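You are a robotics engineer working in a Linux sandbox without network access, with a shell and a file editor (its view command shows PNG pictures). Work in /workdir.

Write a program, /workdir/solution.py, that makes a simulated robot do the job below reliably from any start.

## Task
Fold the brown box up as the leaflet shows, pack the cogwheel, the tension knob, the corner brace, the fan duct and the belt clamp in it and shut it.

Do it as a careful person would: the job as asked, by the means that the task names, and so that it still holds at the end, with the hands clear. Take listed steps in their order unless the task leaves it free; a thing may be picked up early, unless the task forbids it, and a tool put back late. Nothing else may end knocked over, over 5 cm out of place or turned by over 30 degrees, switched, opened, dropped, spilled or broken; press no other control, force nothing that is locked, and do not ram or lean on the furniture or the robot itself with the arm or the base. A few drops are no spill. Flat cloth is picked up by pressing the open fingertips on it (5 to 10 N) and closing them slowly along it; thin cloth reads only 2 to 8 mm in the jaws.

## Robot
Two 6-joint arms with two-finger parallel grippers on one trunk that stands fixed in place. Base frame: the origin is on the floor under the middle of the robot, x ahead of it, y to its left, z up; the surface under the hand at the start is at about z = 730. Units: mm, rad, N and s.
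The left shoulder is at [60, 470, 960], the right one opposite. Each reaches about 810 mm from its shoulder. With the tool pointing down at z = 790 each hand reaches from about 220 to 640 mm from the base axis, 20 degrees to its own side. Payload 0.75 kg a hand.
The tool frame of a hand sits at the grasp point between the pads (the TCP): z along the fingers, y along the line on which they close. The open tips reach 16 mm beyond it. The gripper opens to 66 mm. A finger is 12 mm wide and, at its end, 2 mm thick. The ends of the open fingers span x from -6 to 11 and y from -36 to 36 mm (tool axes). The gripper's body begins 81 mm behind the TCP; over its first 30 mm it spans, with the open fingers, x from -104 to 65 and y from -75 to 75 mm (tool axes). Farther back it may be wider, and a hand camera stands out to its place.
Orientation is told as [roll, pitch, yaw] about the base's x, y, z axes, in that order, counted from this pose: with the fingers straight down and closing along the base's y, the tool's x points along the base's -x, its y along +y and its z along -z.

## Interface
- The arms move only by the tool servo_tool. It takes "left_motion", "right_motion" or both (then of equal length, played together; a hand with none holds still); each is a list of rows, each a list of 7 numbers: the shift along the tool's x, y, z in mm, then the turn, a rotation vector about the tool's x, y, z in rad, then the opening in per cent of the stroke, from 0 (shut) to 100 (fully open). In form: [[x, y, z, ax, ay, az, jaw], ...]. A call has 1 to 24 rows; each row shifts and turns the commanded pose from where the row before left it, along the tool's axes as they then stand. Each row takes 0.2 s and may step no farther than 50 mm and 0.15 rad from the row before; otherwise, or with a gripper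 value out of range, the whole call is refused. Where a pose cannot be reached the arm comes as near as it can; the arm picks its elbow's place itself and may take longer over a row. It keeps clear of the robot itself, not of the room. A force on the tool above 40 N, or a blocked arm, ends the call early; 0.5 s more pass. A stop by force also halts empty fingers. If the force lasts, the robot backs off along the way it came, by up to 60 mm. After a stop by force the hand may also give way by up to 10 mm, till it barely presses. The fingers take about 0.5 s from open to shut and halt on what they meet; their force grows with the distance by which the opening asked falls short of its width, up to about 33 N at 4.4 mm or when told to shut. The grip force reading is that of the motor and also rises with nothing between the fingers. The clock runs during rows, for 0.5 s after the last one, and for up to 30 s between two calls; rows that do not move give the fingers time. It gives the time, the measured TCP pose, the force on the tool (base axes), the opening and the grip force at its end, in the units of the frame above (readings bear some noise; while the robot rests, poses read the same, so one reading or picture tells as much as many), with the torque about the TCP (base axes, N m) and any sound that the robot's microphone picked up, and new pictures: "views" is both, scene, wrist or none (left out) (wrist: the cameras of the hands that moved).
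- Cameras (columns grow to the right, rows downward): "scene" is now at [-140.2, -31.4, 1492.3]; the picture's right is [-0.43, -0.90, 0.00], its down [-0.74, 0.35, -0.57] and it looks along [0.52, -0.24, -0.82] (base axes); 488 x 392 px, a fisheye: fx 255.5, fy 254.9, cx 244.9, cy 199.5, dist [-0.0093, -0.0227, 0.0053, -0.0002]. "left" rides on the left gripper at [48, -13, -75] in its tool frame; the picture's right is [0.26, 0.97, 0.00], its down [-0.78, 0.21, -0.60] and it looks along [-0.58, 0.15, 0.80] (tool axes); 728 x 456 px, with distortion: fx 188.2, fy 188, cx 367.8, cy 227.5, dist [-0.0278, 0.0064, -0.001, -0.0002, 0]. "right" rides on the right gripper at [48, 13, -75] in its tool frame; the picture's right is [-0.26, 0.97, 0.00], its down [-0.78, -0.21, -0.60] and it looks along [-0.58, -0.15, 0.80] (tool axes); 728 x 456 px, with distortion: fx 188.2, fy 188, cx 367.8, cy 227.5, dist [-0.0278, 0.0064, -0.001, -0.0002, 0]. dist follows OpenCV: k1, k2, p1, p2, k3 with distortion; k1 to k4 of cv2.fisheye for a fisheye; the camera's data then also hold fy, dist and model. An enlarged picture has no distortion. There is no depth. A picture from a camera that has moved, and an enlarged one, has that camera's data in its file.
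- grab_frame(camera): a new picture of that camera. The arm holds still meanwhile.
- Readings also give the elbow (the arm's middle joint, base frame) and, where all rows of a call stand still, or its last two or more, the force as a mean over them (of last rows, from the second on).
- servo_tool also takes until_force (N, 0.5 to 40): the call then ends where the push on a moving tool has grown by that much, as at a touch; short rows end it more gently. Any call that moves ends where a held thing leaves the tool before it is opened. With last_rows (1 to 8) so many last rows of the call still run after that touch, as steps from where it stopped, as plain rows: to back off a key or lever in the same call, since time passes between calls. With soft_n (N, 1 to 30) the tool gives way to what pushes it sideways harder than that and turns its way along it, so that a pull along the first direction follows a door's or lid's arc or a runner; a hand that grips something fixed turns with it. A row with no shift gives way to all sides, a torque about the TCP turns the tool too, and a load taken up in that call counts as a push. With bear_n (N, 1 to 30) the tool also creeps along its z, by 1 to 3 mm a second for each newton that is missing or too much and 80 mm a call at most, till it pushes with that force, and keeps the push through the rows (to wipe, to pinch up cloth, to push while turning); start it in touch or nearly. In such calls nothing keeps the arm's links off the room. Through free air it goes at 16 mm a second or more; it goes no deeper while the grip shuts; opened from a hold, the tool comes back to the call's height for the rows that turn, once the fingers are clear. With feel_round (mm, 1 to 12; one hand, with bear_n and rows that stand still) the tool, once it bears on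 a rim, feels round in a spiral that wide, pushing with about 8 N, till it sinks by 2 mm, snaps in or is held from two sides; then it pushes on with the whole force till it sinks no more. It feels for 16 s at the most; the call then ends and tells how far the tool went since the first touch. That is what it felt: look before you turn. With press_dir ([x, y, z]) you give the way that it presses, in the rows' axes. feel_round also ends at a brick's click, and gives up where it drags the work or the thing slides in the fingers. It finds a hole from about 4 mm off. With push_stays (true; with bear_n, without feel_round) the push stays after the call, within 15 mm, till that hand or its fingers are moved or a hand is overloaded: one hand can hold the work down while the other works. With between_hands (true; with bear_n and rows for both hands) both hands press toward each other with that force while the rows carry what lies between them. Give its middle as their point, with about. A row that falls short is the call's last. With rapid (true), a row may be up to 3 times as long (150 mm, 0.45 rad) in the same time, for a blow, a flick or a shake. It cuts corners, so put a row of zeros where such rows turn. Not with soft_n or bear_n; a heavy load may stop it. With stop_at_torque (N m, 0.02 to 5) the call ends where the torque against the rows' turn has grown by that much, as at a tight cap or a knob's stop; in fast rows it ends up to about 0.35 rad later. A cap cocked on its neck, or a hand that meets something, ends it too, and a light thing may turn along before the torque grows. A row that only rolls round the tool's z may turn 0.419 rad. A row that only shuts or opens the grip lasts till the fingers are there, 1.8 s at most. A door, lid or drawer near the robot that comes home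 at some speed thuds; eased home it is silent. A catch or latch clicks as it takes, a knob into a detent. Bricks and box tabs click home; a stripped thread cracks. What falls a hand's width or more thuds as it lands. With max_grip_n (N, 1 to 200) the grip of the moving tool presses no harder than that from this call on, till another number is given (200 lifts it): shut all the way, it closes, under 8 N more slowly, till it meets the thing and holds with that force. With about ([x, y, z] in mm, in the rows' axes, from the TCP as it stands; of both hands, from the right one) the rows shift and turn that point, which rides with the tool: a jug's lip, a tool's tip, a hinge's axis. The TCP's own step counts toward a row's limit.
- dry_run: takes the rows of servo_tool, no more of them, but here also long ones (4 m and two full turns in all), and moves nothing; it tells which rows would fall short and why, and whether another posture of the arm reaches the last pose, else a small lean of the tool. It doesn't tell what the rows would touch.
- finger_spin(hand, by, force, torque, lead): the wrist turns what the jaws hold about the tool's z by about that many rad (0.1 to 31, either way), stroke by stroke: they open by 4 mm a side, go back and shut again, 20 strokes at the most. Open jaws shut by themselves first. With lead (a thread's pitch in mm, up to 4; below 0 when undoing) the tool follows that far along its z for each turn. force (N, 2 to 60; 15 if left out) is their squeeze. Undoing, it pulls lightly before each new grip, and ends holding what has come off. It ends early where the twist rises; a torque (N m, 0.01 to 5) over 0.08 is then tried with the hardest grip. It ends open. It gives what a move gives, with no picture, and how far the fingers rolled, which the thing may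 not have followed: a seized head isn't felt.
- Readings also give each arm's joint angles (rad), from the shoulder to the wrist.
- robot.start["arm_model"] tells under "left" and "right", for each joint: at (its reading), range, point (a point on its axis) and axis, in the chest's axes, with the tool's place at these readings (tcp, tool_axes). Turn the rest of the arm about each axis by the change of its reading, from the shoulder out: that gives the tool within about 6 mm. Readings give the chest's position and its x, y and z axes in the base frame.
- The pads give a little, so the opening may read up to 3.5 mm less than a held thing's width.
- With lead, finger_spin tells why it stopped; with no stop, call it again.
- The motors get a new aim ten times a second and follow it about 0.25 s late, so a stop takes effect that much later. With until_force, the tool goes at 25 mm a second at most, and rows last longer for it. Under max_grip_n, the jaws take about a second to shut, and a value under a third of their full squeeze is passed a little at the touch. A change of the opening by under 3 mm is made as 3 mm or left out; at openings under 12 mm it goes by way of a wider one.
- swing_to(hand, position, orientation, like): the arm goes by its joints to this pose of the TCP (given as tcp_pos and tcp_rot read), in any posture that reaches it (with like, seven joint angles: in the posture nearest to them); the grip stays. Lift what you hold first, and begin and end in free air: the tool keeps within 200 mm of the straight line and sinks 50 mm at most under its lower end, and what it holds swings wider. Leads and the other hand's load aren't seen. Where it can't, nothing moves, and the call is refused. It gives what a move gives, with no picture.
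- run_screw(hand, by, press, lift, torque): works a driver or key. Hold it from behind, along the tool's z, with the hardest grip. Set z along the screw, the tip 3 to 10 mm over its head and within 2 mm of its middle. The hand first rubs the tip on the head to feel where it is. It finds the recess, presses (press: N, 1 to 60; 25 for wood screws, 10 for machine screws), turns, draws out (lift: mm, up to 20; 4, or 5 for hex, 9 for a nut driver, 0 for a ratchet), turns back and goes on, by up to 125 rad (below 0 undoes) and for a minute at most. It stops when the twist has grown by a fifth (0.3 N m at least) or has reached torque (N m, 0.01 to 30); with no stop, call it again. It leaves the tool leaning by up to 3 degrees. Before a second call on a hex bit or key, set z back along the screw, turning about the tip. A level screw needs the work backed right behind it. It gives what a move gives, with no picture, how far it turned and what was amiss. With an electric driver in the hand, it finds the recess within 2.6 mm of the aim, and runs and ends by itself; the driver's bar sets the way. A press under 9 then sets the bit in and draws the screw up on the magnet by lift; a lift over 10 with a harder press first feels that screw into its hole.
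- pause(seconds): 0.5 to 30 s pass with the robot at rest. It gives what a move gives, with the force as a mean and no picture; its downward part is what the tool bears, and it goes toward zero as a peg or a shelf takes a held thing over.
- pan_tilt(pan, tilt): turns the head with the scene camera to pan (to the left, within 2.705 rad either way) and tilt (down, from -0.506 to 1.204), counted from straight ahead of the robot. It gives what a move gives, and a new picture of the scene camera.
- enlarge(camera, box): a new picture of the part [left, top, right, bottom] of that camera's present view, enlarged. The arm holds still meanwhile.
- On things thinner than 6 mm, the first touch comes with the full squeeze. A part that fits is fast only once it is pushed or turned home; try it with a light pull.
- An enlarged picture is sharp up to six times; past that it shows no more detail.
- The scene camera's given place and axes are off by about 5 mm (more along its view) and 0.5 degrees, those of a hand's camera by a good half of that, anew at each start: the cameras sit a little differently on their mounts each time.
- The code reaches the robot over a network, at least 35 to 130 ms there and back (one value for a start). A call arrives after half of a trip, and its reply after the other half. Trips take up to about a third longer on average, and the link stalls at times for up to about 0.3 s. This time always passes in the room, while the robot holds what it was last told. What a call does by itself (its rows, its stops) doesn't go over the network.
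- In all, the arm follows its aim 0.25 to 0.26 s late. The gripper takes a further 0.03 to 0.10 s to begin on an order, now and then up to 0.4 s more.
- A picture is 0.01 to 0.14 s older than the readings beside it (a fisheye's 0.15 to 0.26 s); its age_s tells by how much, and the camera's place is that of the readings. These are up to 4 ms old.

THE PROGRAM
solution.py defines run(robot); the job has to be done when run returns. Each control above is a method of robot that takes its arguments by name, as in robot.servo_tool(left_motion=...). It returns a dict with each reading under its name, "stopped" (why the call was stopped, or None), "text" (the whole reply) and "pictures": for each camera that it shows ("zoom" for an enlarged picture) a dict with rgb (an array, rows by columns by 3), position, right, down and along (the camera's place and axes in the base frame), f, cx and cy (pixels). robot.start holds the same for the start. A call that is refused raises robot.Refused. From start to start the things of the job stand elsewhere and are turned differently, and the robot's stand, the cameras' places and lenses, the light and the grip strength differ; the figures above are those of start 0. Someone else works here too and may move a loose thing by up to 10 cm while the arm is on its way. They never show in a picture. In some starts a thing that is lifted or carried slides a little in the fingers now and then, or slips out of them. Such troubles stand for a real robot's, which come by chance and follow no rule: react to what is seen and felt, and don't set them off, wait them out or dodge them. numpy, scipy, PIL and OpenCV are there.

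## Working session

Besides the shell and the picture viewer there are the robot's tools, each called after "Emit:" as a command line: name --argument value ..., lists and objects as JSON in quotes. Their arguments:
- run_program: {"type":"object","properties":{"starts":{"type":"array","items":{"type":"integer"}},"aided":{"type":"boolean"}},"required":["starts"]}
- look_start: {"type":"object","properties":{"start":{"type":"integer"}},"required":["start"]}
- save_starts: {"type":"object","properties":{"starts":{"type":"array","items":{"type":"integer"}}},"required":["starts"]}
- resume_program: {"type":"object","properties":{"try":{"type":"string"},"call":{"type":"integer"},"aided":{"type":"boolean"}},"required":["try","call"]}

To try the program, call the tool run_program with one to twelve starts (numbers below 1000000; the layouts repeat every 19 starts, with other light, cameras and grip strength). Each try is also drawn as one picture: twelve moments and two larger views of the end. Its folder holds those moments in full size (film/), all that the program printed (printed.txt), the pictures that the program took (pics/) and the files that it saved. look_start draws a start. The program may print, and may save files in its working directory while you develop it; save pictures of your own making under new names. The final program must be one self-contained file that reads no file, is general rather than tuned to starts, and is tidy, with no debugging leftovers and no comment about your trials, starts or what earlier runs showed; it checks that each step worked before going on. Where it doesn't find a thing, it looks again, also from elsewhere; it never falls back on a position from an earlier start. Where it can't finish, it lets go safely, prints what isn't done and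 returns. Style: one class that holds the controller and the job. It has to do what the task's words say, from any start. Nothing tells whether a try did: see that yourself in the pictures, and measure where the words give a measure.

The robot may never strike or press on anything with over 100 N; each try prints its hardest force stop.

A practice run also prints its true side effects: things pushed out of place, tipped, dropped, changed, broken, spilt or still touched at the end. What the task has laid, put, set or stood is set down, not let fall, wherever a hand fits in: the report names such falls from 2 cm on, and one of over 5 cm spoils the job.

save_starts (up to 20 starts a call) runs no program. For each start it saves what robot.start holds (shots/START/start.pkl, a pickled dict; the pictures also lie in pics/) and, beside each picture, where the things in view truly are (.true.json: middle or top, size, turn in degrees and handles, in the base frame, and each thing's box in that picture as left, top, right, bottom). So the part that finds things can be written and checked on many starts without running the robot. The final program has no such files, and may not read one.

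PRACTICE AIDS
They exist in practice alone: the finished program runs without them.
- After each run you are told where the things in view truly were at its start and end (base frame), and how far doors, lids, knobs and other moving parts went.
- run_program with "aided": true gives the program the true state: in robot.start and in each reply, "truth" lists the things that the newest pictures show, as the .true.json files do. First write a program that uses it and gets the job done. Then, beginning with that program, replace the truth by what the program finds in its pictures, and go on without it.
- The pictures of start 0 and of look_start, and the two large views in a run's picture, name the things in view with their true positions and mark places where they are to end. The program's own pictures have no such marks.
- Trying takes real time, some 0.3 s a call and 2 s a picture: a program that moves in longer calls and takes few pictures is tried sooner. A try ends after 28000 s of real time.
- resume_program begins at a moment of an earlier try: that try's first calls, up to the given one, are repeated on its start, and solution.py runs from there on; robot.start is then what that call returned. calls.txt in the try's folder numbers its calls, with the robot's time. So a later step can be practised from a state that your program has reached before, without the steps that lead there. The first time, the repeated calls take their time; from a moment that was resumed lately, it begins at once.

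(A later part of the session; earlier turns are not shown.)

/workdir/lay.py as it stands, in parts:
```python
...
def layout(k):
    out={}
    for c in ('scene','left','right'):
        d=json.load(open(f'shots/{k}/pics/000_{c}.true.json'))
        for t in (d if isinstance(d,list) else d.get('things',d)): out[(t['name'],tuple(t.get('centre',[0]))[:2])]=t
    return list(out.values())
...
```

```bash
cd /workdir; cat src/see.py src/fold.py
```

```text
    # ---- the cameras

    def hand_view(self, hand, picture=None):
        """A picture of a hand's camera and where that camera truly is."""
        if picture is None:
            picture = self.robot.grab_frame(camera=hand)["pictures"][hand]
        e = self.errors[hand]
        in_tool = np.linalg.inv(chain(hand, self.joints(hand))[0]) @ camera_pose(picture)
        in_tool = frame(turn(e[9:12]) @ in_tool[:3, :3], in_tool[:3, 3] + e[6:9])
        return picture, self.pose(hand) @ in_tool

    def scene_view(self, points):
        """An enlarged picture of the scene camera that holds the points, and where that camera truly is."""
        pixels = project(self.scene, self.scene_error @ camera_pose(self.scene), points)
        middle, half = (pixels.max(0) + pixels.min(0)) / 2, np.ptp(pixels, axis=0).max() / 2 + 2
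        size = self.scene["rgb"].shape[1::-1]
        box = np.r_[np.maximum(middle - half, 0), np.minimum(middle + half, size)]
        picture = self.robot.enlarge(camera="scene", box=[int(v) for v in box])["pictures"]["zoom"]
        return picture, self.scene_error @ camera_pose(picture)

    def search(self, profiles, offsets, J, spread, start, rounds=14, wide=True):
        """The parameters at which most line pieces meet a peak of their profiles (cross-entropy search)."""
        rows, step = np.arange(len(profiles)), offsets[1] - offsets[0]
        sharp = np.maximum(profiles, 0)
        blurred = gaussian_filter1d(sharp, 3, axis=1) * 1.5
        mean, cov = np.zeros(len(spread)), np.diag(spread ** 2) * (1 if wide else 0.1)
        for k in range(rounds):
            table = blurred if wide and k < 6 else sharp
            tried = self.rng.multivariate_normal(mean, cov, 5000 if wide and k < 3 else 800)
            at = np.clip((tried @ J.T - offsets[0]) / step, 0, len(offsets) - 1.001)
            low = at.astype(int)
            score = (table[rows, low] + (at - low) * (table[rows, low + 1] - table[rows, low])).sum(1)
            best = tried[np.argsort(0.25 * (((tried + start) / spread) ** 2).sum(1) - score)[:60]]
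            mean, cov = best.mean(0), np.cov(best.T) + 0.1 * cov
        at = np.clip(np.round((J @ mean - offsets[0]) / step).astype(int), 0, len(offsets) - 1)
        return mean, profiles[rows, at]

    def place_camera(self, picture, pose, spread):
        """Fits a camera's pose to the dark lines of the flat blank; gives it with its information matrix."""
        shades, brown = brown_shades(picture)
        ends = []
        for a, b, width in DARK_LINES:
            cuts = np.linspace(vec(*a, CARD), vec(*b, CARD), max(1, round(np.hypot(*np.subtract(a, b)) / 22)) + 1)
            ends += [(p, q, width) for p, q in zip(cuts, cuts[1:])]
        A, B = (apply(self.box, [e[i] for e in ends]) for i in (0, 1))
        widths, middle, along = np.array([e[2] for e in ends]), (A + B) / 2, unit(B - A)
        moved = np.zeros(6)
        for reach in (34, 20, 18):
            sight = middle - pose[:3, 3]
            normal = unit(np.cross(along, sight))
            offsets = np.arange(-reach, reach + 0.1, 0.5)
            points = (A[:, None, None] + (B - A)[:, None, None] * np.linspace(0.05, 0.95, 12)[:, None]
                      + normal[:, None, None] * offsets[:, None, None])
            pixels = project(picture, pose, points)
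            light, seen = sample(shades, pixels).mean(2), sample(brown, pixels).min(2)
            sigma = 2 * np.maximum(widths * np.abs((normal * np.cross(along, Z)).sum(1)) / 2.2,
                                   0.8 * np.linalg.norm(sight, axis=1) / picture["f"])
            profiles = np.array([np.tanh(gaussian_filter1d(g, s, order=2, mode="nearest") * s * s / 0.03)
                                 * (gaussian_filter1d(v, 1.2 * s, mode="nearest") > 0.97)
                                 for g, v, s in zip(light, seen, sigma)])
            J = -np.c_[normal, np.cross(sight, normal)]
            step, scores = self.search(profiles, offsets, J, spread, moved, wide=reach > 30)
            moved += step
            pose = frame(turn(step[3:]) @ pose[:3, :3], pose[:3, 3] + step[:3])
        good = scores > 0.2
        if good.sum() < 20 or good.sum() < 0.8 * (scores != 0).sum():
            return None
        return pose, J[good].T @ J[good] / 0.6 ** 2

    def find_blank(self):
        """Finds the flat blank by matching its dark lines in a top view of the table."""
        low, high, step = vec(100, -680), vec(700, 260), 2.0
        picture, pose = self.scene_view([vec(x, y, TABLE) for x in (210, 620) for y in (-600, 150)])
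        gx, gy = np.meshgrid(*(np.arange(a, b, step) for a, b in zip(low, high)), indexing="ij")
        pixels = project(picture, pose, np.stack([gx, gy, 0 * gx + TABLE + CARD], -1))
        light, seen = (sample(image, pixels) for image in brown_shades(picture))
        seen = cv2.erode(seen, np.ones((9, 9))) > 0.9
        dark = (np.tanh((cv2.GaussianBlur(light, (0, 0), 3) - cv2.GaussianBlur(light, (0, 0), 1)) / 0.02) * seen)
        dark, best = np.float32(dark), []
        for yaw in np.radians(np.arange(-180, 180, 1.5)):
            lines, R = np.zeros((321, 321), np.float32), turn(Z * yaw)[:2, :2]
            for a, b, _ in DARK_LINES:
                cv2.line(lines, *(tuple(int(v) for v in (R @ p / step + 160)[::-1] * 16) for p in (a, b)), 1, 1, shift=4)
            lines = cv2.GaussianBlur(lines, (0, 0), 1) - cv2.GaussianBlur(lines, (0, 0), 3)
            match = cv2.filter2D(dark, -1, lines, borderType=cv2.BORDER_CONSTANT)
            best.append((match.max(), yaw, np.unravel_index(match.argmax(), match.shape)))
        _, yaw, cell = max(best)
        self.box = frame(turn(Z * yaw), (*(low + step * np.array(cell)), TABLE))
        fit = self.place_camera(picture, pose, vec(3, 3, 3, 0.005, 0.005, 0.02))
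        return fit and (np.linalg.inv(self.box) @ fit[0], fit[1], camera_pose(picture))

    def calibrate(self, scene_fit):
        """Looks at the blank from several postures and works out the errors of both arms and all cameras."""
        views = []
        for hand in HANDS:
            for offset, lean, heading, roll in (
                    ((0, 10, 190), 0.25, 0.0, 0.0), ((-30, 50, 120), 0.55, -0.7, -0.5), ((20, -20, 130), 0.2, 0.8, -1.3),
                    ((30, 40, 110), 0.5, 0.7, -0.8), ((10, 0, 150), 0.0, 0.0, -0.2), ((-20, 30, 110), 0.1, 0.0, 1.0),
                    ((0, 60, 150), 0.4, -0.3, 1.9)):
                T = self.viewpoint(hand, offset, lean, heading, roll)
                if T is None:
                    continue
                self.travel(hand, T, STROKE, views="wrist")
                picture, pose = self.hand_view(hand, self.now["pictures"][hand])
                fit = self.place_camera(picture, pose, vec(7, 7, 5, 0.04, 0.04, 0.04))
                if fit:
                    in_tool = np.linalg.inv(chain(hand, self.joints(hand))[0]) @ camera_pose(picture)
                    views.append((hand, self.joints(hand), in_tool, np.linalg.inv(self.box) @ fit[0], fit[1]))
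                    self.adjust(views, scene_fit)
            self.move(hand, [(frame(p=(0, 0, 60)) @ self.pose_at(hand, self.aim[hand]), None)])
            self.travel(hand, self.park_pose(hand))
        self.views = views
        if min(sum(v[0] == h for v in views) for h in HANDS) < 4:
            raise Unfinished("the hands' cameras did not make out the blank")

    def viewpoint(self, hand, offset, lean, heading, roll):
        """A pose over the blank, leaning away from the arm's shoulder, drawn in till the arm reaches it."""
        s = SIDE[hand]
        tip = self.box[:3, 3] + offset
        tip[0] = np.clip(tip[0], 310, 420)
        for _ in range(12):
            out = unit((tip - shoulder(hand)) * (1, 1, 0))
            R = turn(np.cross(turn(Z * s * heading) @ out, Z) * lean) @ turn(Z * s * roll) @ DOWN
            q = self.joints_for(hand, frame(R, tip))
            if q is not None and q[2] > 0.7 and q[4] > 0.3:
                return frame(R, tip)
            tip = tip - out * 15 * (q is None or q[2] <= 0.7)
            lean += 0.04 if q is None or q[2] <= 0.7 else -0.08
        return None

    def adjust(self, views, scene_fit):
        """Least squares over all views for the arms' errors, the scene camera's error and the blank's place."""
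        one_arm = [0.02, 0.01, 0.01, 0.04, 0.04, 0.04] + [3] * 3 + [0.006] * 3 + [3] * 3 + [0.005] * 3
        spread = np.array(one_arm * 2 + [5] * 3 + [0.009] * 3 + [50, 50, 0.3])
        box, scene = self.box, scene_fit[2]

        def unpack(x):
            self.errors = {"right": x[:18], "left": x[18:36]}
            self.scene_error = frame(p=x[36:39]) @ about(scene[:3, 3], x[39:42])
            self.box = frame(turn(Z * x[44]) @ box[:3, :3], box[:3, 3] + (x[42], x[43], 0))

        def weight(information):
            noise = np.linalg.inv(information + np.diag(vec(9, 9, 9, 0.05, 0.05, 0.05) ** -2))
            return np.linalg.cholesky(np.linalg.inv(noise + np.diag(vec(0.3, 0.3, 0.3, 1e-3, 1e-3, 1e-3) ** 2))).T

        def misfit(x):
            unpack(x)
            pairs = [(self.scene_error @ scene, scene_fit[0])]
            for hand, q, in_tool, seen, _ in views:
                e = self.errors[hand]
                pairs.append((self.pose_at(hand, q) @ frame(turn(e[9:12]) @ in_tool[:3, :3], in_tool[:3, 3] + e[6:9]), seen))
            out = []
            for (held, seen), w in zip(pairs, weights):
                seen = self.box @ seen
                r = w @ np.r_[seen[:3, 3] - held[:3, 3], cv2.Rodrigues(seen[:3, :3] @ held[:3, :3].T)[0].ravel()]
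                out.append(r / (1 + r @ r / 30) ** 0.25)
            return np.concatenate(out + [x / spread])

        weights = [weight(scene_fit[1])] + [weight(v[4]) for v in views]
        x = np.zeros(len(spread))
        x[:36] = np.r_[self.errors["right"], self.errors["left"]]
        for _ in range(4):
            r = misfit(x)
            J = np.array([(misfit(x + d * 1e-3) - r) / 1e-3 for d in np.diag(spread)]).T
            x = x - np.linalg.lstsq(J, r, rcond=None)[0] * spread
        self.misfit = misfit(x)

    def prepare(self):
        for hand in HANDS:
            self.swing(hand, self.joints_for(hand, self.park_pose(hand)))
        self.now = self.robot.pan_tilt(pan=-0.2, tilt=0.95)
        self.scene = self.now["pictures"]["scene"]
        scene_fit = self.find_blank()
        if not scene_fit:
            raise Unfinished("the flat box was not found")
        self.calibrate(scene_fit)

    # ---- folding

    def panel(self, name, **angles):
        """Where a panel of the flat blank now is."""
        return self.box @ panel_frames({**self.angles, **angles})[name]

    def crease(self, name):
        """A frame at the middle of a flap's crease: x toward its free edge when flat, z up."""
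        out = np.cross(Z, vec(*PANELS[name][2], 0))
        return self.box @ frame(np.array([out, np.cross(Z, out), Z]).T, (*FLAPS[name][0], 0))

    @staticmethod
    def astride(crease, outer, lean, gap, style):
        """The pose with the fingers across a crease, the outer fingertip at (x, z), leaning inward."""
        closing = vec(np.cos(lean), 0, np.sin(lean))
        return crease @ tool_pose(vec(outer[0], 0, outer[1]) - closing * gap / 2, np.cross(Y, closing), closing, style)

    def lever(self, name, most=75 * DEG):
        """Raises a low flap: one fingertip holds the blank down while the other lifts the flap by its edge."""
        hand, length, start = "right", FLAPS[name][1], self.angle(name)
        crease = self.crease(name) @ frame(p=(-3, 0, 0))
        inner = vec(-min(60 - length, 20), CARD)
        reach = underside(length, start) - inner
        overlap = reach[1] + reach[0] * CARD / np.hypot(*reach)

        def lean(angle):
            reach = underside(length, angle) - inner
            return np.arctan2(reach[1], reach[0]) - np.arcsin(overlap / np.hypot(*reach))

        def at(angle, style):
            gap = np.sqrt(((underside(length, angle) - inner) ** 2).sum() - overlap ** 2)
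            return self.astride(crease, inner + gap * vec(np.cos(lean(angle)), np.sin(lean(angle))), lean(angle), gap, style), gap

        end = max(a for a in np.linspace(start, most, 60) if lean(a) < 32 * DEG)
        style = self.easiest(hand, lambda style: [frame(p=12 * crease[:3, 0]) @ at(start, style)[0]]
                             + [at(a, style)[0] for a in np.linspace(start, end, 3)], wrist=0.2); print('style',style,end/DEG)
        gap = at(start, style)[1]

        def outside(x, z):
            return self.astride(crease, (inner[0] + gap + x, z), -0.1, gap, style), gap

        self.travel(hand, *outside(9, 60))
        self.move(hand, [outside(9, 6)], rest=1)
        self.move(hand, [outside(9, -0.5)], 20, rest=1)
        crease = frame(p=(0, 0, np.clip(self.pose(hand)[2, 3] - outside(9, 0)[0][2, 3], -1, 3))) @ crease; print('dz',crease[2,3]-730)
        self.move(hand, [outside(9, 0.6), outside(0, 0.3)], 25, rest=1); sh(self,hand,name,'slid')
        T = frame(p=-0.5 * Z) @ at(start, style)[0]
        self.move(hand, [(T, gap), (T, gap), (T, gap, -5 * Z), (T, gap, -17 * Z)], 25, rest=2, **V)
        sh(self,hand,name,'down')
        press = -(17 + np.clip(P - self.now[hand + "_wrist_force"][2], 0, 10)) * Z - 2 * crease[:3, 0]
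        self.move(hand, [at(start, style) + (press,)], **V); sh(self,hand,name,f'press {press}')
        self.play({hand: [(self.aim[hand], 0, press)] * 3}, grip=G, **V); sh(self,hand,name,'shut')
        self.move(hand, [(at(start + (end - start) * s ** 2.2, style)[0], 0, press) for s in np.linspace(0.1, 1, 24)], 40, grip=G, **V); sh(self,hand,name,'lev')
        self.now = self.robot.pause(seconds=5)
        self.move(hand, [(at(end, style)[0], self.now[hand + "_width"], press / 4)], rest=1, grip=3)
        self.back_off(hand)

    def scoop(self, name, style):
        """Closes the fingers on a raised flap and so sets it upright; tells how far from the crease the tips are."""
        hand, length, start, crease = "right", FLAPS[name][1], self.angle(name), self.crease(name)
        bite = min(underside(length, start)[1] - 4.5, 16)

        def at(angle, before=0, beyond=0):
            edge = underside(length, angle)
            height = edge[1] - bite
            inner = (height - CARD / 2) / np.tan(angle) - CARD / 2 / np.sin(angle)
            gap = max(edge[0] - inner, CARD) + before + beyond
            return self.astride(crease, (max(edge[0], inner + CARD) + beyond, height), 0, gap, style), gap

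        T, gap = at(start, 9, 7)
        self.travel(hand, frame(p=(0, 0, 55)) @ T, gap)
        self.move(hand, [(T, gap)], 80, rest=1)
        self.move(hand, [(at(a)[0], (at(a)[1] - 6) * (at(a)[1] > 19), -np.interp(a / DEG, (40, 60), (0, 4)) * Z)
                         for a in np.linspace(start, np.pi / 2, 8)], 25, rest=2, **V); sh(self,hand,name,'scoop')
        return length - bite

    def flap_style(self, name):
        crease, length = self.crease(name), FLAPS[name][1]
        return self.easiest("right", lambda style: [self.astride(crease, tip, lean * DEG, gap, style) for tip, lean, gap in (
            ((length + 3, 5), 0, 50), ((2, 22), 0, 3), ((-10, 20), 22, 3), ((-18, 15), 43, 5))])

    def tip_over(self, name, style, radius, peak, left):
        """Bends a pinched flap over to `peak`, holds it till it has set, and lets go at the angle `left`."""
        hand, crease, steep = "right", self.crease(name), 133 * DEG

        def at(angle, push=5):
            lean = min(angle, steep) - np.pi / 2
            gap = CARD + 10 * np.tan(angle - np.pi / 2 - lean)
            return self.astride(crease, underside(radius, angle), lean, gap, style), 0, -push * Z

        def reached():
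            x, _, z = apply(np.linalg.inv(crease) @ self.pose(hand), (0, style[0] * self.now[hand + "_width"] / 2, TIP))
            return np.arctan2(z - CARD / 2, x) + np.arcsin(CARD / 2 / radius)

        self.move(hand, [at(a) for a in np.linspace(np.pi / 2, min(peak, steep), 5)[1:]], 50, rest=1)
        if peak > steep:
            self.move(hand, [at(steep, 10)])
            push = 14
            for _ in range(4):
                self.move(hand, [at(peak, push)], 20, rest=2, grip=8, **V); sh(self,hand,name,f'peak {reached()/DEG:.0f} push {push:.0f}')
                missing = (peak - reached()) / DEG
                if missing < 1.5 or push >= 28:
                    break
                push = min(push + 2 + 0.8 * missing, 28)
        self.now = self.robot.pause(seconds=14)
        top = reached()
        self.move(hand, [at(a) for a in np.linspace(min(peak, steep), left, 4)], 50)
        T = at(left)[0]
        self.move(hand, [(T, 18), (T, 18), (T @ frame(p=(0, 0, -40)), 18)], 80)
        return top

    def angle(self, name):
        return self.angles.get(name, 0) + (self.angles.get("top", 0) if name == "inner" else 0)

    def ear_grip(self, name, angle, style):
        _, (_, y), axis, _ = PANELS[name]
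        k = 1 if name[-1] == "+" else -1
        return self.panel(name, **{name: angle}) @ tool_pose(vec(k * 116, y + axis[0] * 30, CARD / 2), -k * X, Z, style)

    def turn_ear(self, name, style, peak, left):
        """Pinches an ear from above, turns it in to `peak`, holds it till it has set and lets go."""
        hand, start = "right", self.angle(name)
        T, push = self.ear_grip(name, start, style), -6 * Z
        self.travel(hand, T @ frame(p=(0, 0, -45)), 26)
        self.move(hand, [(T, 26)], 80, rest=1)
        self.move(hand, [(T, 0), (T, 0), (T, 0), (T, 0, push)], 40, **V); show(self,'pinched',hand)
        self.move(hand, [(self.ear_grip(name, a, style), 0, push) for a in np.linspace(start, peak, 9)[1:]], 50, rest=1, **V); show(self,'peak',hand)
        self.now = self.robot.pause(seconds=14)
        self.move(hand, [(self.ear_grip(name, a, style), 0, push) for a in np.linspace(peak, left, 4)[1:]], 60)
        T = self.ear_grip(name, left, style)
        self.move(hand, [(T, 0), (T, 18), (T, 18), (T @ frame(p=(0, 0, -40)), 18)], 80)
```

```bash
cd /workdir; cat src/roll.py src/lid.py src/dev.py mk.sh
```

```text
    def shift(self, hand, goal):
        """Slides the box to `goal` by its front wall."""
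        grip = tool_pose(vec(0, 78, 25), -Z, Y, self.easiest(
            hand, lambda style: [box @ tool_pose(vec(0, 78, 25), -Z, Y, style) for box in (self.box, goal)]))
        T, push = self.box @ grip, -3 * Z
        self.travel(hand, frame(p=(0, 0, 60)) @ T, 30)
        self.move(hand, [(T, 30), (T, 0), (T, 0), (T, 0, push)], 100, rest=1)
        self.move(hand, [(blend(self.box, goal, s) @ grip, 0, push) for s in np.linspace(0, 1, 5)[1:]], 60, rest=1)
        self.box = goal
        self.move(hand, [(goal @ grip, 30), (goal @ grip, 30), (frame(p=(0, 0, 60)) @ goal @ grip, 30)], 100)

    def pin(self, hand, T, gap, force):
        """Sets the fingertips down at T and leaves them pressing."""
        self.travel(hand, frame(p=(0, 0, 70)) @ T, gap)
        self.move(hand, [(frame(p=(0, 0, 8)) @ T, gap)], 100)
        self.move(hand, [(T, gap), (T, gap, -force * Z)], 30, rest=1)

    def unpin(self, hand):
        T = self.pose_at(hand, self.aim[hand])
        self.move(hand, [(T, None), (frame(p=(0, 0, 70)) @ T, None)], 100)

    def front_crease(self):
        return self.box @ frame(np.array([Y, -X, Z]).T, (0, 81.5, 0))

    def on_inner(self, front, fold, y):
        """(x, z) from the front crease of a point on the inner wall's outer face."""
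        top = min(0.85 * fold, np.pi / 2)
        return apply(panel_frames({"front": front, "top": top, "inner": fold - top})["inner"], (0, y, 0))[1:] - (81.5, 0)

    def lift_front(self, style):
        hand, crease, gap, lean = "left", self.front_crease(), 56, -40 * DEG
        edge = self.on_inner(self.angle("front"), self.angle("inner"), 176)

        def at(tip):
            return self.astride(crease, tip, lean, gap, style), gap

        self.travel(hand, at((edge[0] + 15, 60))[0], gap)
        self.move(hand, [at((edge[0] + 10, 8))], rest=1)
        self.move(hand, [at((edge[0] + 8, 1.5)) + (-3 * Z,), at((edge[0] - 0.8 * edge[1] - 2, 1.5))], 25, rest=1, **V); sf(self, 'edge')
        self.move(hand, [at((edge[0] - 17, 22))], 30, **V); sf(self, 'lift')
        for a in np.array_split(np.radians(np.linspace(25, 92, 8)), 4):
            self.move(hand, [at(self.on_inner(b, 22 * DEG, 156)) for b in a], 40, **V); sf(self, 'lift')
        self.now = self.robot.pause(seconds=4)
        self.move(hand, [at(self.on_inner(b * DEG, 22 * DEG, 156)) for b in (70, 50)] + [at((90, 70)), at((100, 120))], 60)

    def roll_front(self, style):
        hand, crease = "left", self.front_crease()

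        def inner_at(tip, lean, gap):
            return self.astride(crease, tip + gap * vec(np.cos(lean), np.sin(lean)), lean, gap, style), gap

        def at(front, fold):
            tip = self.on_inner(front, fold, 169) + (2 * max(np.cos(fold), 0), 0)
            outer = self.on_inner(front, 0, 126.6)[0] + np.interp(fold / DEG, (120, 150, 180), (9, 3, 0))
            lean = np.interp(front + fold, np.radians((90, 180)), (-35 * DEG, 0))
            gap = np.clip((outer - tip[0]) / np.cos(lean), 4, 62)
            return inner_at(tip, lean, gap) + (-np.interp(fold / DEG, (90, 150), (0, 12)) * Z,)

        start, fold = self.angle("front"), self.angle("inner")
        first, gap, _ = at(start - 12 * DEG, fold)
        self.travel(hand, frame(p=15 * crease[:3, 0] + 45 * Z) @ first, gap)
        self.move(hand, [(first, gap)], 80)
        self.move(hand, [at(a, fold) for a in np.linspace(start, np.pi / 2, 4)], 40, **V); sf(self, 'rise')
        for chunk in np.array_split(np.linspace(fold, np.pi, 11)[1:], 5):
            self.move(hand, [at(np.pi / 2, b) for b in chunk], 40, **V); sf(self, f'over {chunk[-1]/DEG:.0f}')
        T, _, push = at(np.pi / 2, np.pi)
        self.move(hand, [(T, 0, push)], 40, rest=3, **V); sf(self, 'pinch')

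    def in_box(self, y, z, lean, style, x=0):
        """A pose over the box's middle line, closing across the box and leaning toward its front."""
        return self.box @ tool_pose(vec(x, y, z), vec(0, -np.sin(lean), -np.cos(lean)), X, style)

    def hold_front(self):
        self.pin("left", self.in_box(74, 50, 28 * DEG, (-1, 0)), 50, 22)

    def lift_lid(self):
        hand = "right"

        def at(s, style):
            return self.panel("flap", back=40 * DEG * s, lid=10 * DEG * s, flap=np.pi / 2) @ tool_pose(vec(0, -298, CARD / 2), Y, Z, style)

        style = self.easiest(hand, lambda style: [at(s, style) for s in (0, 0.5, 1)])
        T = at(0, style)
        self.travel(hand, frame(p=(0, 0, 50)) @ T, 30)
        self.move(hand, [(T, 30), (T, 0)], 80, rest=3, **V); sl(self, 'pinch')
        for ss in np.array_split(np.linspace(0, 1, 7)[1:], 3):
            self.move(hand, [(at(s, style), 0) for s in ss], 60, **V); sl(self, 'lift')
        self.now = self.robot.pause(seconds=5)
        T = at(0.5, style)
        self.move(hand, [(at(0.75, style), 0), (T, 0), (T, 30), (T, 30), (T @ frame(p=(0, 0, -45)), 30)], 80, **V); sl(self, 'free')

    def sweep_lid(self):
        hand = "right"
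        _, end, height = apply(panel_frames(self.angles)["lid"], (0, -279, 0))

        def at(back, lid, style, radius=105):
            _, y, z = apply(panel_frames({"back": back * DEG, "lid": lid * DEG})["lid"], (0, -127 - radius, -np.interp(back + lid, (45, 135), (9, 4))))
            return self.in_box(y, z, -40 * DEG, style)

        def path(style):
            return ([self.in_box(end + y, z, -40 * DEG, style) for y, z in ((-45, height + 40), (-35, 18), (25, 18))]
                    + [at(*a, style) for a in ((35, 5), (50, 8), (65, 10), (80, 12), (90, 17), (90, 32), (90, 47), (90, 60), (88, 72), (86, 82), (86, 88), (88, 90))])

        poses = path((1, 0))
        self.travel(hand, frame(p=(0, 0, 40)) @ poses[0], 50)
        self.move(hand, [(T, 50) for T in poses[:3]], 100, **V); sl(self, 'under')
        for k, T in enumerate(poses[3:]):
            self.move(hand, [(T, 50)], 60, **V); sl(self, 'sweep')
            if k >= 7: snap(self, 'sweep', r=130, c=(0, 0, 50))

import pickle, os, time, sys
np.set_printoptions(precision=1, suppress=True, linewidth=220)
TN={'left side':'side+','right side':'side-','left front ear':'front ear+','right front ear':'front ear-','left back ear':'back ear+','right back ear':'back ear-','front wall':'front','wall top':'top','inner wall':'inner','back wall':'back','lid':'lid','left lid wing':'wing+','right lid wing':'wing-','lid flap':'flap'}
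class Spy:
    def __init__(s,robot,n0=0): s.r=robot; s.start=robot.start; s.Refused=robot.Refused; s.n=n0; s.truth={}; s.log=[]; s.note(robot.start)
    def note(s,r):
        s.fresh={t['name']:t for t in (r.get('truth') or [])}; s.truth.update(s.fresh)
    def __getattr__(s,name):
        def f(**k):
            r=getattr(s.r,name)(**k); s.n+=1; s.note(r)
            if r.get('stopped'): print('   !!',s.n,name,r['stopped'])
            elif name=='servo_tool':
                extra=[l for l in r['text'].split('\n') if not l.startswith(('stops so far','clock','left_','right_','chest','head','left joints','right joints'))]
                if extra: print('   ::',s.n,extra)
            return r
        return f
def save(job,tag):
    d={k:v for k,v in job.__dict__.items() if k!='robot'}; d['_n']=job.robot.n
    pickle.dump(d,open(f'st_{tag}.pkl','wb')); print(f'[saved {tag} at call {job.robot.n}, t={job.now["clock"]}]')
def load(robot,run,tag):
    d=pickle.load(open(f'/workdir/runs/{run}/st_{tag}.pkl','rb')); job=BoxPacker.__new__(BoxPacker); job.robot=Spy(robot,d.pop('_n')); job.push={h:np.zeros(3) for h in HANDS}; job.unsure=set(); job.grip={h:200 for h in HANDS}; job.__dict__.update(d); return job
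def tstate(job):
    T=job.robot.fresh; b=T.get('brown box')
    s=f"box {b['centre']} {b['yaw']-180 if b['yaw']>0 else b['yaw']+180} tilt {b.get('tilt')}" if b else 'box ?'
    return s+' | '+' '.join(f"{TN[k[10:]]}={v['now']:.0f}" for k,v in T.items() if k[10:] in TN and abs(v['now'])>0.5)
def tips(job,h):
    T=np.linalg.inv(job.box)@job.pose(h); w=job.now[h+'_width']/2
    return f"{h[0]} tips {apply(T,[0,w,TIP])} {apply(T,[0,-w,TIP])} w {2*w:.1f} gf {job.now[h+'_grip_force']} F {job.box[:3,:3].T@np.array(job.now[h+'_wrist_force'])}"
def show(job,tag,*hs): print(f'{job.robot.n} {tag}:',' ; '.join(tips(job,h) for h in hs),tstate(job))
def snap(job,tag,r=170,c=(0,0,20)):
    v=job.scene_view([apply(job.box,vec(*c)+[a*r,b*r,0]) for a,b in ((1,0),(-1,0),(0,1),(0,-1))]); keep(job,tag,v); return v
def keep(job,tag,v):
    job.robot.log.append(tag); n=len(job.robot.log)
    cv2.imwrite(f'p{n:02d}_{tag}.png',v[0]['rgb'][:,:,::-1]); pickle.dump(dict(view=v,truth=job.robot.fresh,box=job.box,angles=dict(job.angles),tools={h:(job.pose(h),job.now[h+'_width']) for h in HANDS}),open(f'p{n:02d}_{tag}.pkl','wb'))
def two_tips(job,a,b,lean=0.0,flip=1):
    """pose+gap with the pads' tips at a and b (box frame)"""
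    a,b=vec(*a),vec(*b); c=unit(b-a); down=unit(-Z+c*c[2]); down=turn(c*lean)@down
    return job.box@tool_pose((a+b)/2,down,c*flip), float(np.linalg.norm(b-a))

def ang(job,n):
    return ([v['now'] for k,v in job.robot.truth.items() if TN.get(k[10:])==n]+[-99])[0]
def sync(job):
    b=job.robot.truth['brown box']; job.box=frame(turn(Z*np.radians(b['yaw']-180 if b['yaw']>0 else b['yaw']+180)),(*b['centre'][:2],730))
    job.angles.update({TN[k[10:]]:v['now']*DEG for k,v in job.robot.truth.items() if k[10:] in TN})
V=dict(views='scene'); rad=np.radians
def look(job,tag=''):
    job.robot.grab_frame(camera='scene'); sync(job); print(job.robot.n,'=>',tag,tstate(job))
def sh(job,h,name,tag):
    b=job.robot.truth['brown box']; box=job.box; job.box=frame(turn(Z*np.radians(b['yaw']-180 if b['yaw']>0 else b['yaw']+180)),(*b['centre'][:2],730)); C=job.crease(name); job.box=box
    T=np.linalg.inv(C)@job.pose(h); w=job.now[h+'_width']/2
    i,o=sorted([apply(T,[0,k*w,TIP])[[0,2]] for k in (1,-1)],key=lambda p:p[0])
    print(f"  {job.robot.n} {tag} in {i} out {o} w {2*w:.1f} gf {job.now[h+'_grip_force']} F {C[:3,:3].T@np.array(job.now[h+'_wrist_force'])} box {b['centre'][:2]}",[round(ang(job,n),1) for n in (('front','top','inner') if name=='inner' else (name,))])
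def carry(job,h,goal):
    T=job.pose_at(h,job.aim[h]); G=np.linalg.inv(job.box)@T
    job.move(h,[(blend(job.box,goal,s)@G,0) for s in np.linspace(0,1,5)[1:]],60,rest=1); job.box=goal
def place(x,y,t): return frame(turn(Z*t*DEG),(x,y,TABLE))
def sf(job,tag,h='left'):
    T=np.linalg.inv(job.front_crease())@job.pose(h); w=job.now[h+'_width']/2
    i,o=sorted([apply(T,[0,k*w,TIP])[[0,2]] for k in (1,-1)],key=lambda p:p[0])
    b=job.robot.truth['brown box']
    print(f"  {job.robot.n} {tag} in {i} out {o} F {job.box[:3,:3].T@np.array(job.now[h+'_wrist_force'])} box {b['centre']} {b['yaw']} {b.get('tilt')}",[round(ang(job,n)) for n in ('front','top','inner','back','lid')],job.now.get('sound',''))
G=10; NS=1
def sl(job,tag):
    b=job.robot.truth['brown box']
    tp=lambda h:f"{apply(np.linalg.inv(job.box)@job.pose(h),(0,0,TIP))} F{job.box[:3,:3].T@np.array(job.now[h+'_wrist_force'])}"
    print(f"  {job.robot.n} {tag} R{tp('right')} L{tp('left')} box {b['centre']} {b['yaw']} {b.get('tilt')}",[round(ang(job,n)) for n in ('back','lid','flap','wing+','wing-')])
#!/bin/bash
# usage: mk.sh SECONDS file... -> solution.py with a hard wall-clock watchdog
T=$1; shift
{ echo "import faulthandler; faulthandler.dump_traceback_later($T, exit=True)"; for f in "$@"; do cat src/$f; echo; done; } > solution.py
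python3 -m py_compile solution.py && date
```

```bash
cd /workdir; for i in 8 9 10 11 12 16 18 19; do echo "#--- x$i"; cat src/x$i.py; done; cat tools.py vw.py pr lay.py; ls runs | tr '\n' ' '
```

```text
#--- x8
def run(robot):
    job=load(robot,'007_start18','cal'); h='right'
    for n,flip in (('side+',-1),('flap',-1)):
        lever(job,h,n,12,0,rad(36),flip,squeeze=9,rows=4)
        lever(job,h,n,15,rad(ang(job,n)),rad(62),flip,squeeze=9,rows=5)
        scoop(job,h,n,rad(ang(job,n)),flip); release(job,h)
    save(job,'scooped')
#--- x9
def run(robot):
    job=load(robot,'030_start18','sides'); h='right'
    for n in ('front ear+','front ear-','back ear+','back ear-'):
        job.turn_ear(n,job.roll_for(h,job.ear_grip(n,75*DEG,1)),155*DEG,92*DEG); look(job,n)
    snap(job,'ears'); save(job,'ears')
    n='inner'; flip=job.roll_for(h,job.astride(job.crease(n),(0,20),20*DEG,10,1)); print(flip)
    job.lever(n,flip); look(job,'lever'); snap(job,'lev')
    r=job.scoop(n,flip); look(job,'scoop'); job.tip_over(n,flip,r,133*DEG,90*DEG); look(job,'set'); snap(job,'inner'); save(job,'inner')
#--- x10
TILT=0.35
def run(robot):
    global TILT
    job=load(robot,'035_start18','lifted'); look(job); flip=job.roll_for('left',job.astride(job.front_crease(),(0,20),0,10,1))
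    T=job.astride(job.front_crease(),(0,20),0,10,flip)@about(Z*TIP,Y*flip*TILT)
    if T[0,2]<0: TILT=-TILT
    print(TILT,flip,T[:3,0])
    job.roll_front(flip); snap(job,'pinch'); print([l for l in job.now['text'].split('\n') if 'sound' in l or 'click' in l], job.now.keys())
    job.back_off('left'); job.unpin('right'); job.travel('left',job.park_pose('left')); look(job,'end'); snap(job,'end'); save(job,'front')
#--- x11
NS=7
def run(robot):
    job=load(robot,'032_start18','B'); look(job); h='right'
    n='inner'; flip=job.roll_for(h,job.astride(job.crease(n),(0,20),20*DEG,10,1)); print(flip)
    job.lever(n,flip); look(job,'lever'); save(job,'lev')
#--- x12
def run(robot):
    job=load(robot,'038_start18','front'); look(job); h='right'
    T=job.box@tool_pose(vec(0,77,49),-Z,X); T=T@frame(turn(Z*np.pi*(job.roll_for(h,T)<0)))
    job.move(h,[(frame(p=(0,0,40))@job.pose(h),60)]); job.travel(h,frame(p=(0,0,40))@T,60); job.move(h,[(frame(p=(0,0,5))@T,60)],60)
    for f in (5,12,20,28):
        job.move(h,[(T,60,-f*Z)],30,rest=2,**V); print(f,tips(job,h),[ang(job,n) for n in ('front','top','inner')])
    print(job.now['text'])
    job.move(h,[(T,60),(frame(p=(0,0,40))@T,60)]); job.travel(h,job.park_pose(h)); look(job); job.robot.pause(seconds=20); look(job); print([ang(job,n) for n in ('front','top','inner')]); save(job,'seated')
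    print({k:v for k,v in job.robot.truth.items() if 'inner' in k or k=='brown box'})
#--- x16
NS=1; G=13; P=22
def run(robot):
    job=load(robot,'045_start18','wing+'); job.robot.n=216; job.now=robot.start; h='right'
    job.aim[h]=job.joints(h); job.swing(h,job.joints_for(h,job.park_pose(h))); look(job); job.grip={k:0 for k in HANDS}
    for n,peak in (('wing-',150),('flap',156)):
        for k in range(4):
            try: job.lever(n)
            except Stopped: sh(job,h,n,'stop'); job.back_off(h)
            look(job,'lever')
            if job.angle(n)>27*DEG: break
        style=job.flap_style(n); print(n,style)
        r=job.scoop(n,style); look(job,'scoop'); job.tip_over(n,style,r,peak*DEG,95*DEG); look(job,'set'); snap(job,n,r=200,c=(0,-120,20)); save(job,n)
#--- x18
def run(robot):
    job=load(robot,'051_start18','flap'); look(job); h='right'
    job.hold_front(); look(job); sl(job,'held')
    job.lift_lid(); look(job); snap(job,'lifted',r=200,c=(0,-80,50)); save(job,'lifted')
    job.sweep_lid(); save(job,'swept')
#--- x19
V=dict(views='both')
def run(robot):
    job=load(robot,'053_start18','swept'); h='right'
    job.unpin('left'); job.travel('left',job.park_pose('left')); look(job); sl(job,'left gone')
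    T=job.pose_at(h,job.aim[h])
    job.move(h,[(frame(p=(0,0,40))@T,50)],20,**V); sl(job,'up'); snap(job,'up',r=130,c=(0,0,50))
    job.robot.pause(seconds=10); look(job); sl(job,'later')
    for y in (50,):
        for f in (3,8,15,25):
            P=job.in_box(y,47,0,(1,0))
            job.move(h,[(frame(p=(0,0,50))@job.pose(h),50),(frame(p=(0,0,60))@P,50)]); job.move(h,[(P,50),(P,50,-f*Z)],25,rest=10,**V); sl(job,f'press {f}')
            job.move(h,[(P,50),(frame(p=(0,0,60))@P,50)],25,**V); sl(job,'up')
    job.travel(h,job.park_pose(h)); job.robot.pause(seconds=20); look(job); sl(job,'end'); snap(job,'end',r=130,c=(0,0,50))
    print({k:v.get('now') for k,v in job.robot.truth.items()})
import sys,glob,pickle,os
for f in ('head.py',): exec(open('/workdir/src/'+f).read())
from plot import *
np.set_printoptions(precision=2,suppress=True,linewidth=220)
def lastrun(start=None):
    return sorted(glob.glob('/workdir/runs/*_start'+('*' if start is None else str(start))))[-1]
def pics(run,pat='*'): return [(os.path.basename(f)[:-4],pickle.load(open(f,'rb'))) for f in sorted(glob.glob(f'{run}/p[0-9][0-9]_{pat}.pkl'))]
from tools import *
run=lastrun() if len(sys.argv)<2 or sys.argv[1]=='-' else sorted(glob.glob('/workdir/runs/'+sys.argv[1]+'*'))[-1]
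pat=sys.argv[2] if len(sys.argv)>2 else '*'
n=int(sys.argv[3]) if len(sys.argv)>3 else 3
sc=float(sys.argv[4]) if len(sys.argv)>4 else 1
ims=[]
for f in sorted(glob.glob(f'{run}/p[0-9]*_{pat}.png')):
    im=cv2.imread(f); im=np.clip(im*(130/max(im.mean(),1)) ,0,255).astype(np.uint8) if im.mean()<110 else im
    im=cv2.resize(im,None,fx=sc,fy=sc,interpolation=cv2.INTER_AREA)
    cv2.putText(im,os.path.basename(f)[:-4],(4,16),0,0.55,(0,255,255),2); ims.append(im)
cv2.imwrite('v/a.png',grid(ims,min(n,len(ims)))); print(run,len(ims))
#!/bin/bash
# print the newest run's output
cat $(ls -d /workdir/runs/*_start${1:-*} | tail -1)/printed.txt
from tools import *
import json
def layout(k):
    out={}
    for c in ('scene','left','right'):
        d=json.load(open(f'shots/{k}/pics/000_{c}.true.json'))
        for t in (d if isinstance(d,list) else d.get('things',d)): out[(t['name'],tuple(t.get('centre',[0]))[:2])]=t
    return list(out.values())
if __name__=='__main__':
  ims=[]; s=0.3
  col={'cogwheel':(255,80,0),'tension knob':(0,0,255),'corner brace':(0,160,0),'fan duct':(0,130,255),'belt clamp':(0,220,220)}
  for k in range(19):
    im=np.full((215,372,3),255,np.uint8); px=lambda p:(int((560-p[1])*s),int((800-p[0])*s))
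    def blank(B,c):
        for n,(_,_,_,o) in PANELS.items(): cv2.polylines(im,[np.array([px(p) for p in apply(B,[(x,y,0) for x,y in o])])],True,c,1)
    blank(frame(None,(390,-165,0)),(255,210,210)); blank(frame(None,(335,-130,0)),(210,235,210))
    for t in layout(k):
        if t['name']=='brown box': blank(frame(turn(Z*np.radians(t['yaw']-180)),(*t['centre'][:2],0)),(40,80,130))
        elif t['name'].startswith('brown') or 'size' not in t: continue
        else:
            a,b=t['size'][0]/2,t['size'][1]/2; P=apply(frame(turn(Z*np.radians(t['yaw'])),(*t['centre'][:2],0)),[(a,b,0),(-a,b,0),(-a,-b,0),(a,-b,0)])
            (cv2.fillPoly(im,[np.array([px(p) for p in P])],col[t['name']]) if t['name'] in col else cv2.polylines(im,[np.array([px(p) for p in P])],True,(120,120,120),1))
    for sh_ in (470,-470): cv2.circle(im,px((60,sh_)),int(600*s),(200,200,200),1)
    cv2.putText(im,str(k),(3,14),0,0.5,(0,0,0),1); cv2.rectangle(im,(0,0),(371,214),(0,0,0)); ims.append(im)
  cv2.imwrite('v/a.png',grid(ims,4))
002_start0 003_start0 004_start7 005_start18 005_start5 006_start18 006_start5 007_start18 008_start18 009_start18 010_start18 011_start18 012_start18 013_start18 014_start18 015_start18 016_start18 017_start18 018_start18 019_start18 020_start18 021_start18 022_start18 023_start18 024_start18 025_start18 026_start18 027_start18 028_start18 029_start18 030_start18 031_start18 032_start18 033_start18 034_start18 035_start18 036_start18 037_start18 038_start18 039_start18 040_start18 041_start18 042_start18 043_start18 044_start18 045_start18 046_start18 047_start18 048_start18 049_start18 050_start18 051_start18 052_start18 053_start18 054_start18 055_start18 
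```

```bash
cd /workdir; for i in 5 6 7; do echo "#--- x$i"; cat src/x$i.py; done; python3 lay.py; python3 -c "
from lay import *
for t in layout(18): print({k:v for k,v in t.items() if k not in ('box',)})
" | cut -c1-330 | grep -v "brown box " 
```

```text
#--- x5
def run(robot):
    job=load(robot,'007_start18','cal'); h='right'; log=[]
    V=dict(views='scene')
    xi=-70; F=job.box[:3,:3]@vec(4,0,-26)
    def P(xo,zo,y=0):
        T,g=two_tips(job,(xo,y,zo),(xi,y,3)); return T,g
    job.travel(h,*two_tips(job,(-136,0,50),(xi,0,53)))
    job.move(h,[two_tips(job,(-136,0,10),(xi,0,13))],rest=1)
    job.move(h,[P(-136,0.),(*P(-136,0.),vec(0,0,-26))],speed=30,rest=2,**V); show(job,'down',h)
    for sq,angs in ((11,(4,8,12,16,20,25,30,35,40,45)),):
        T,g=P(-131.5,0.); g-=sq
        job.move(h,[(T,g,F)],speed=15,rest=2,**V); show(job,f'squeeze {g}',h)
        for a in angs:
            r=np.radians(a); L=45
            job.move(h,[(P(-86.5-L*np.cos(r),45*np.sin(r))[0],g,F)],speed=10,rest=1,**V); show(job,f'a{a}',h)
    T=job.pose_at(h,job.aim[h])
    job.move(h,[(T,None),(frame(p=(0,0,12))@T,g+12)],rest=2,**V); show(job,'open',h)
    job.move(h,[(frame(p=(0,0,80))@T,66)],rest=2,**V); show(job,'away',h)
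#--- x6
def lever(job,h,origin,out,L,d,a0,angs,squeeze=7,press=22,shove=4,flip=1,verbose=True):
    V=dict(views='scene'); origin,out=vec(*origin,0),vec(*out,0); inner=origin-out*d+Z*3
    def edge(a):
        r=np.radians(a); return vec(d+L*np.cos(r)+1.5*np.sin(r),1.5+L*np.sin(r)-1.5*np.cos(r)-3)
    e=edge(a0); psi0=np.arctan2(-3,e[0]); c=-e[0]*np.sin(psi0)+e[1]*np.cos(psi0)
    def P(a,extra=0,up=0):
        e=edge(a); n=np.hypot(*e); psi=np.arctan2(e[1],e[0])-np.arcsin(c/n); g=np.sqrt(n*n-c*c)+extra
        return two_tips(job,inner+Z*up+g*(out*np.cos(psi)+Z*np.sin(psi)),inner+Z*up,flip=flip)
    room=min(6,65.9-P(a0)[1]); F0=-Z*press; F=F0-job.box[:3,:3]@out*shove
    job.travel(h,*P(a0,room,55)); job.move(h,[P(a0,room,8)],rest=1)
    job.move(h,[P(a0,room),(*P(a0,room),F0)],speed=30,rest=1,**V); show(job,'down',h)
    T,g=P(a0); job.move(h,[(T,g-squeeze,F)],speed=20,rest=2,**V); show(job,f'squeeze {g}',h)
    for a in angs:
        T,g=P(a); job.move(h,[(T,g-squeeze,F)],speed=20,**V); show(job,f'a{a}',h)
    T,g=P(a,8); job.move(h,[(T,min(g,66),F0*0.5),(T,min(g,66)),(P(a,8,10)[0],min(g,66))],speed=40,**V); show(job,'open',h)
    job.move(h,[(P(a,8,60)[0],None)],rest=1,**V); show(job,'away',h)
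def ang(job,n):
    return [v['now'] for k,v in job.robot.truth.items() if TN.get(k[10:])==n][0]
def sync(job):
    b=job.robot.truth['brown box']; job.box=frame(turn(Z*np.radians(b['yaw']-180 if b['yaw']>0 else b['yaw']+180)),(*b['centre'][:2],730))
def run(robot):
    job=load(robot,'007_start18','cal'); h='right'
    lever(job,h,(-86.5,0),(-1,0),45,16,0,(10,20,30,40,48))
    a=ang(job,'side-'); sync(job)
    lever(job,h,(-86.5,0),(-1,0),45,20,a,(a+15,a+30,a+40,a+50))
    a=ang(job,'side-'); sync(job); snap(job,'two',r=120,c=(-60,0,20))
    lever(job,h,(-86.5,0),(-1,0),45,26,a,(a+15,a+30,a+40,a+50))
    snap(job,'three',r=120,c=(-60,0,20)); save(job,'s')
#--- x7
def run(robot):
    job=load(robot,'007_start18','cal'); h='right'; V=dict(views='scene')
    lever(job,h,(-106,-78),(0,-1),52,7,0,(20,35,48),squeeze=4,press=12,shove=0)
    sync(job)
    A=lambda z: job.box@tool_pose(vec(-40,105,z),vec(0.3,-0.6,-1),vec(1,0.5,0))
    job.travel('left',A(60),0); job.move('left',[(A(14),0)]); job.move('left',[(A(6),0),(A(6),0,-Z*15)],speed=30,rest=2,**V); show(job,'anchor','left'); sync(job)
    P=lambda y,z: two_tips(job,(-108,y,z),(-108,y+65,z))
    job.travel(h,*P(-140,70)); job.move(h,[P(-140,6)],speed=80)
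    def arc(a,r=48): a=np.radians(a); return P(-78-r*np.cos(a)-1.5*np.sin(a),r*np.sin(a)-(6 if a<1.6 else 0))
    job.move(h,[arc(19),arc(30),arc(45),arc(60)],speed=50,**V); show(job,'60',h)
    def back(z): job.move(h,[P(-135,z)],speed=60,rest=1,**V); show(job,'   released',h)
    back(20)
    for a,hold in ((75,0),(90,0),(90,25),(105,0),(120,0),(135,0),(150,0),(150,25),(165,0)):
        job.move(h,[arc(b,40) for b in range(60,a+1,15)],speed=50,rest=1,**V); show(job,f'{a}',h)
        if hold: job.now=job.robot.pause(seconds=hold)
        job.move(h,[arc(b,40) for b in range(a,50,-15)],speed=50); back(25)
    job.now=job.robot.pause(seconds=20); back(26)
{'name': 'brown box', 'centre': [404.0, -144.0, 731.0], 'size': [173.0, 163.0, 3.0], 'yaw': 170.0, 'tilt': 0, 'foot_top_z': [730.0, 733.0]}
{'name': 'cogwheel', 'centre': [613.0, 172.0, 738.0], 'size': [41.0, 41.0, 17.0], 'yaw': -156.0, 'tilt': 0, 'foot_top_z': [730.0, 747.0]}
{'name': 'tension knob', 'centre': [462.0, 131.0, 738.0], 'size': [34.0, 34.0, 17.0], 'yaw': 95.0, 'tilt': 0, 'foot_top_z': [730.0, 747.0]}
{'name': 'corner brace', 'centre': [564.0, 105.0, 739.0], 'size': [40.0, 40.0, 18.0], 'yaw': -170.0, 'tilt': 0, 'foot_top_z': [730.0, 748.0]}
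{'name': 'fan duct', 'centre': [473.0, 245.0, 738.0], 'size': [38.0, 40.0, 17.0], 'yaw': 7.0, 'tilt': 0, 'foot_top_z': [730.0, 747.0]}
{'name': 'belt clamp', 'centre': [398.0, 122.0, 738.0], 'size': [42.0, 24.0, 17.0], 'yaw': 79.0, 'tilt': 0, 'foot_top_z': [730.0, 747.0]}
{'name': 'top bearing', 'centre': [375.0, 360.0, 735.0], 'size': [22.0, 22.0, 11.0], 'yaw': -90.0, 'tilt': 0, 'foot_top_z': [730.0, 741.0]}
{'name': 'bed spacer', 'centre': [440.0, 375.0, 738.0], 'size': [16.0, 16.0, 16.0], 'yaw': -90.0, 'tilt': 0, 'foot_top_z': [730.0, 746.0]}
{'name': 'hand knob', 'centre': [315.0, 360.0, 739.0], 'size': [28.0, 28.0, 18.0], 'yaw': -90.0, 'tilt': 0, 'foot_top_z': [730.0, 748.0]}
```

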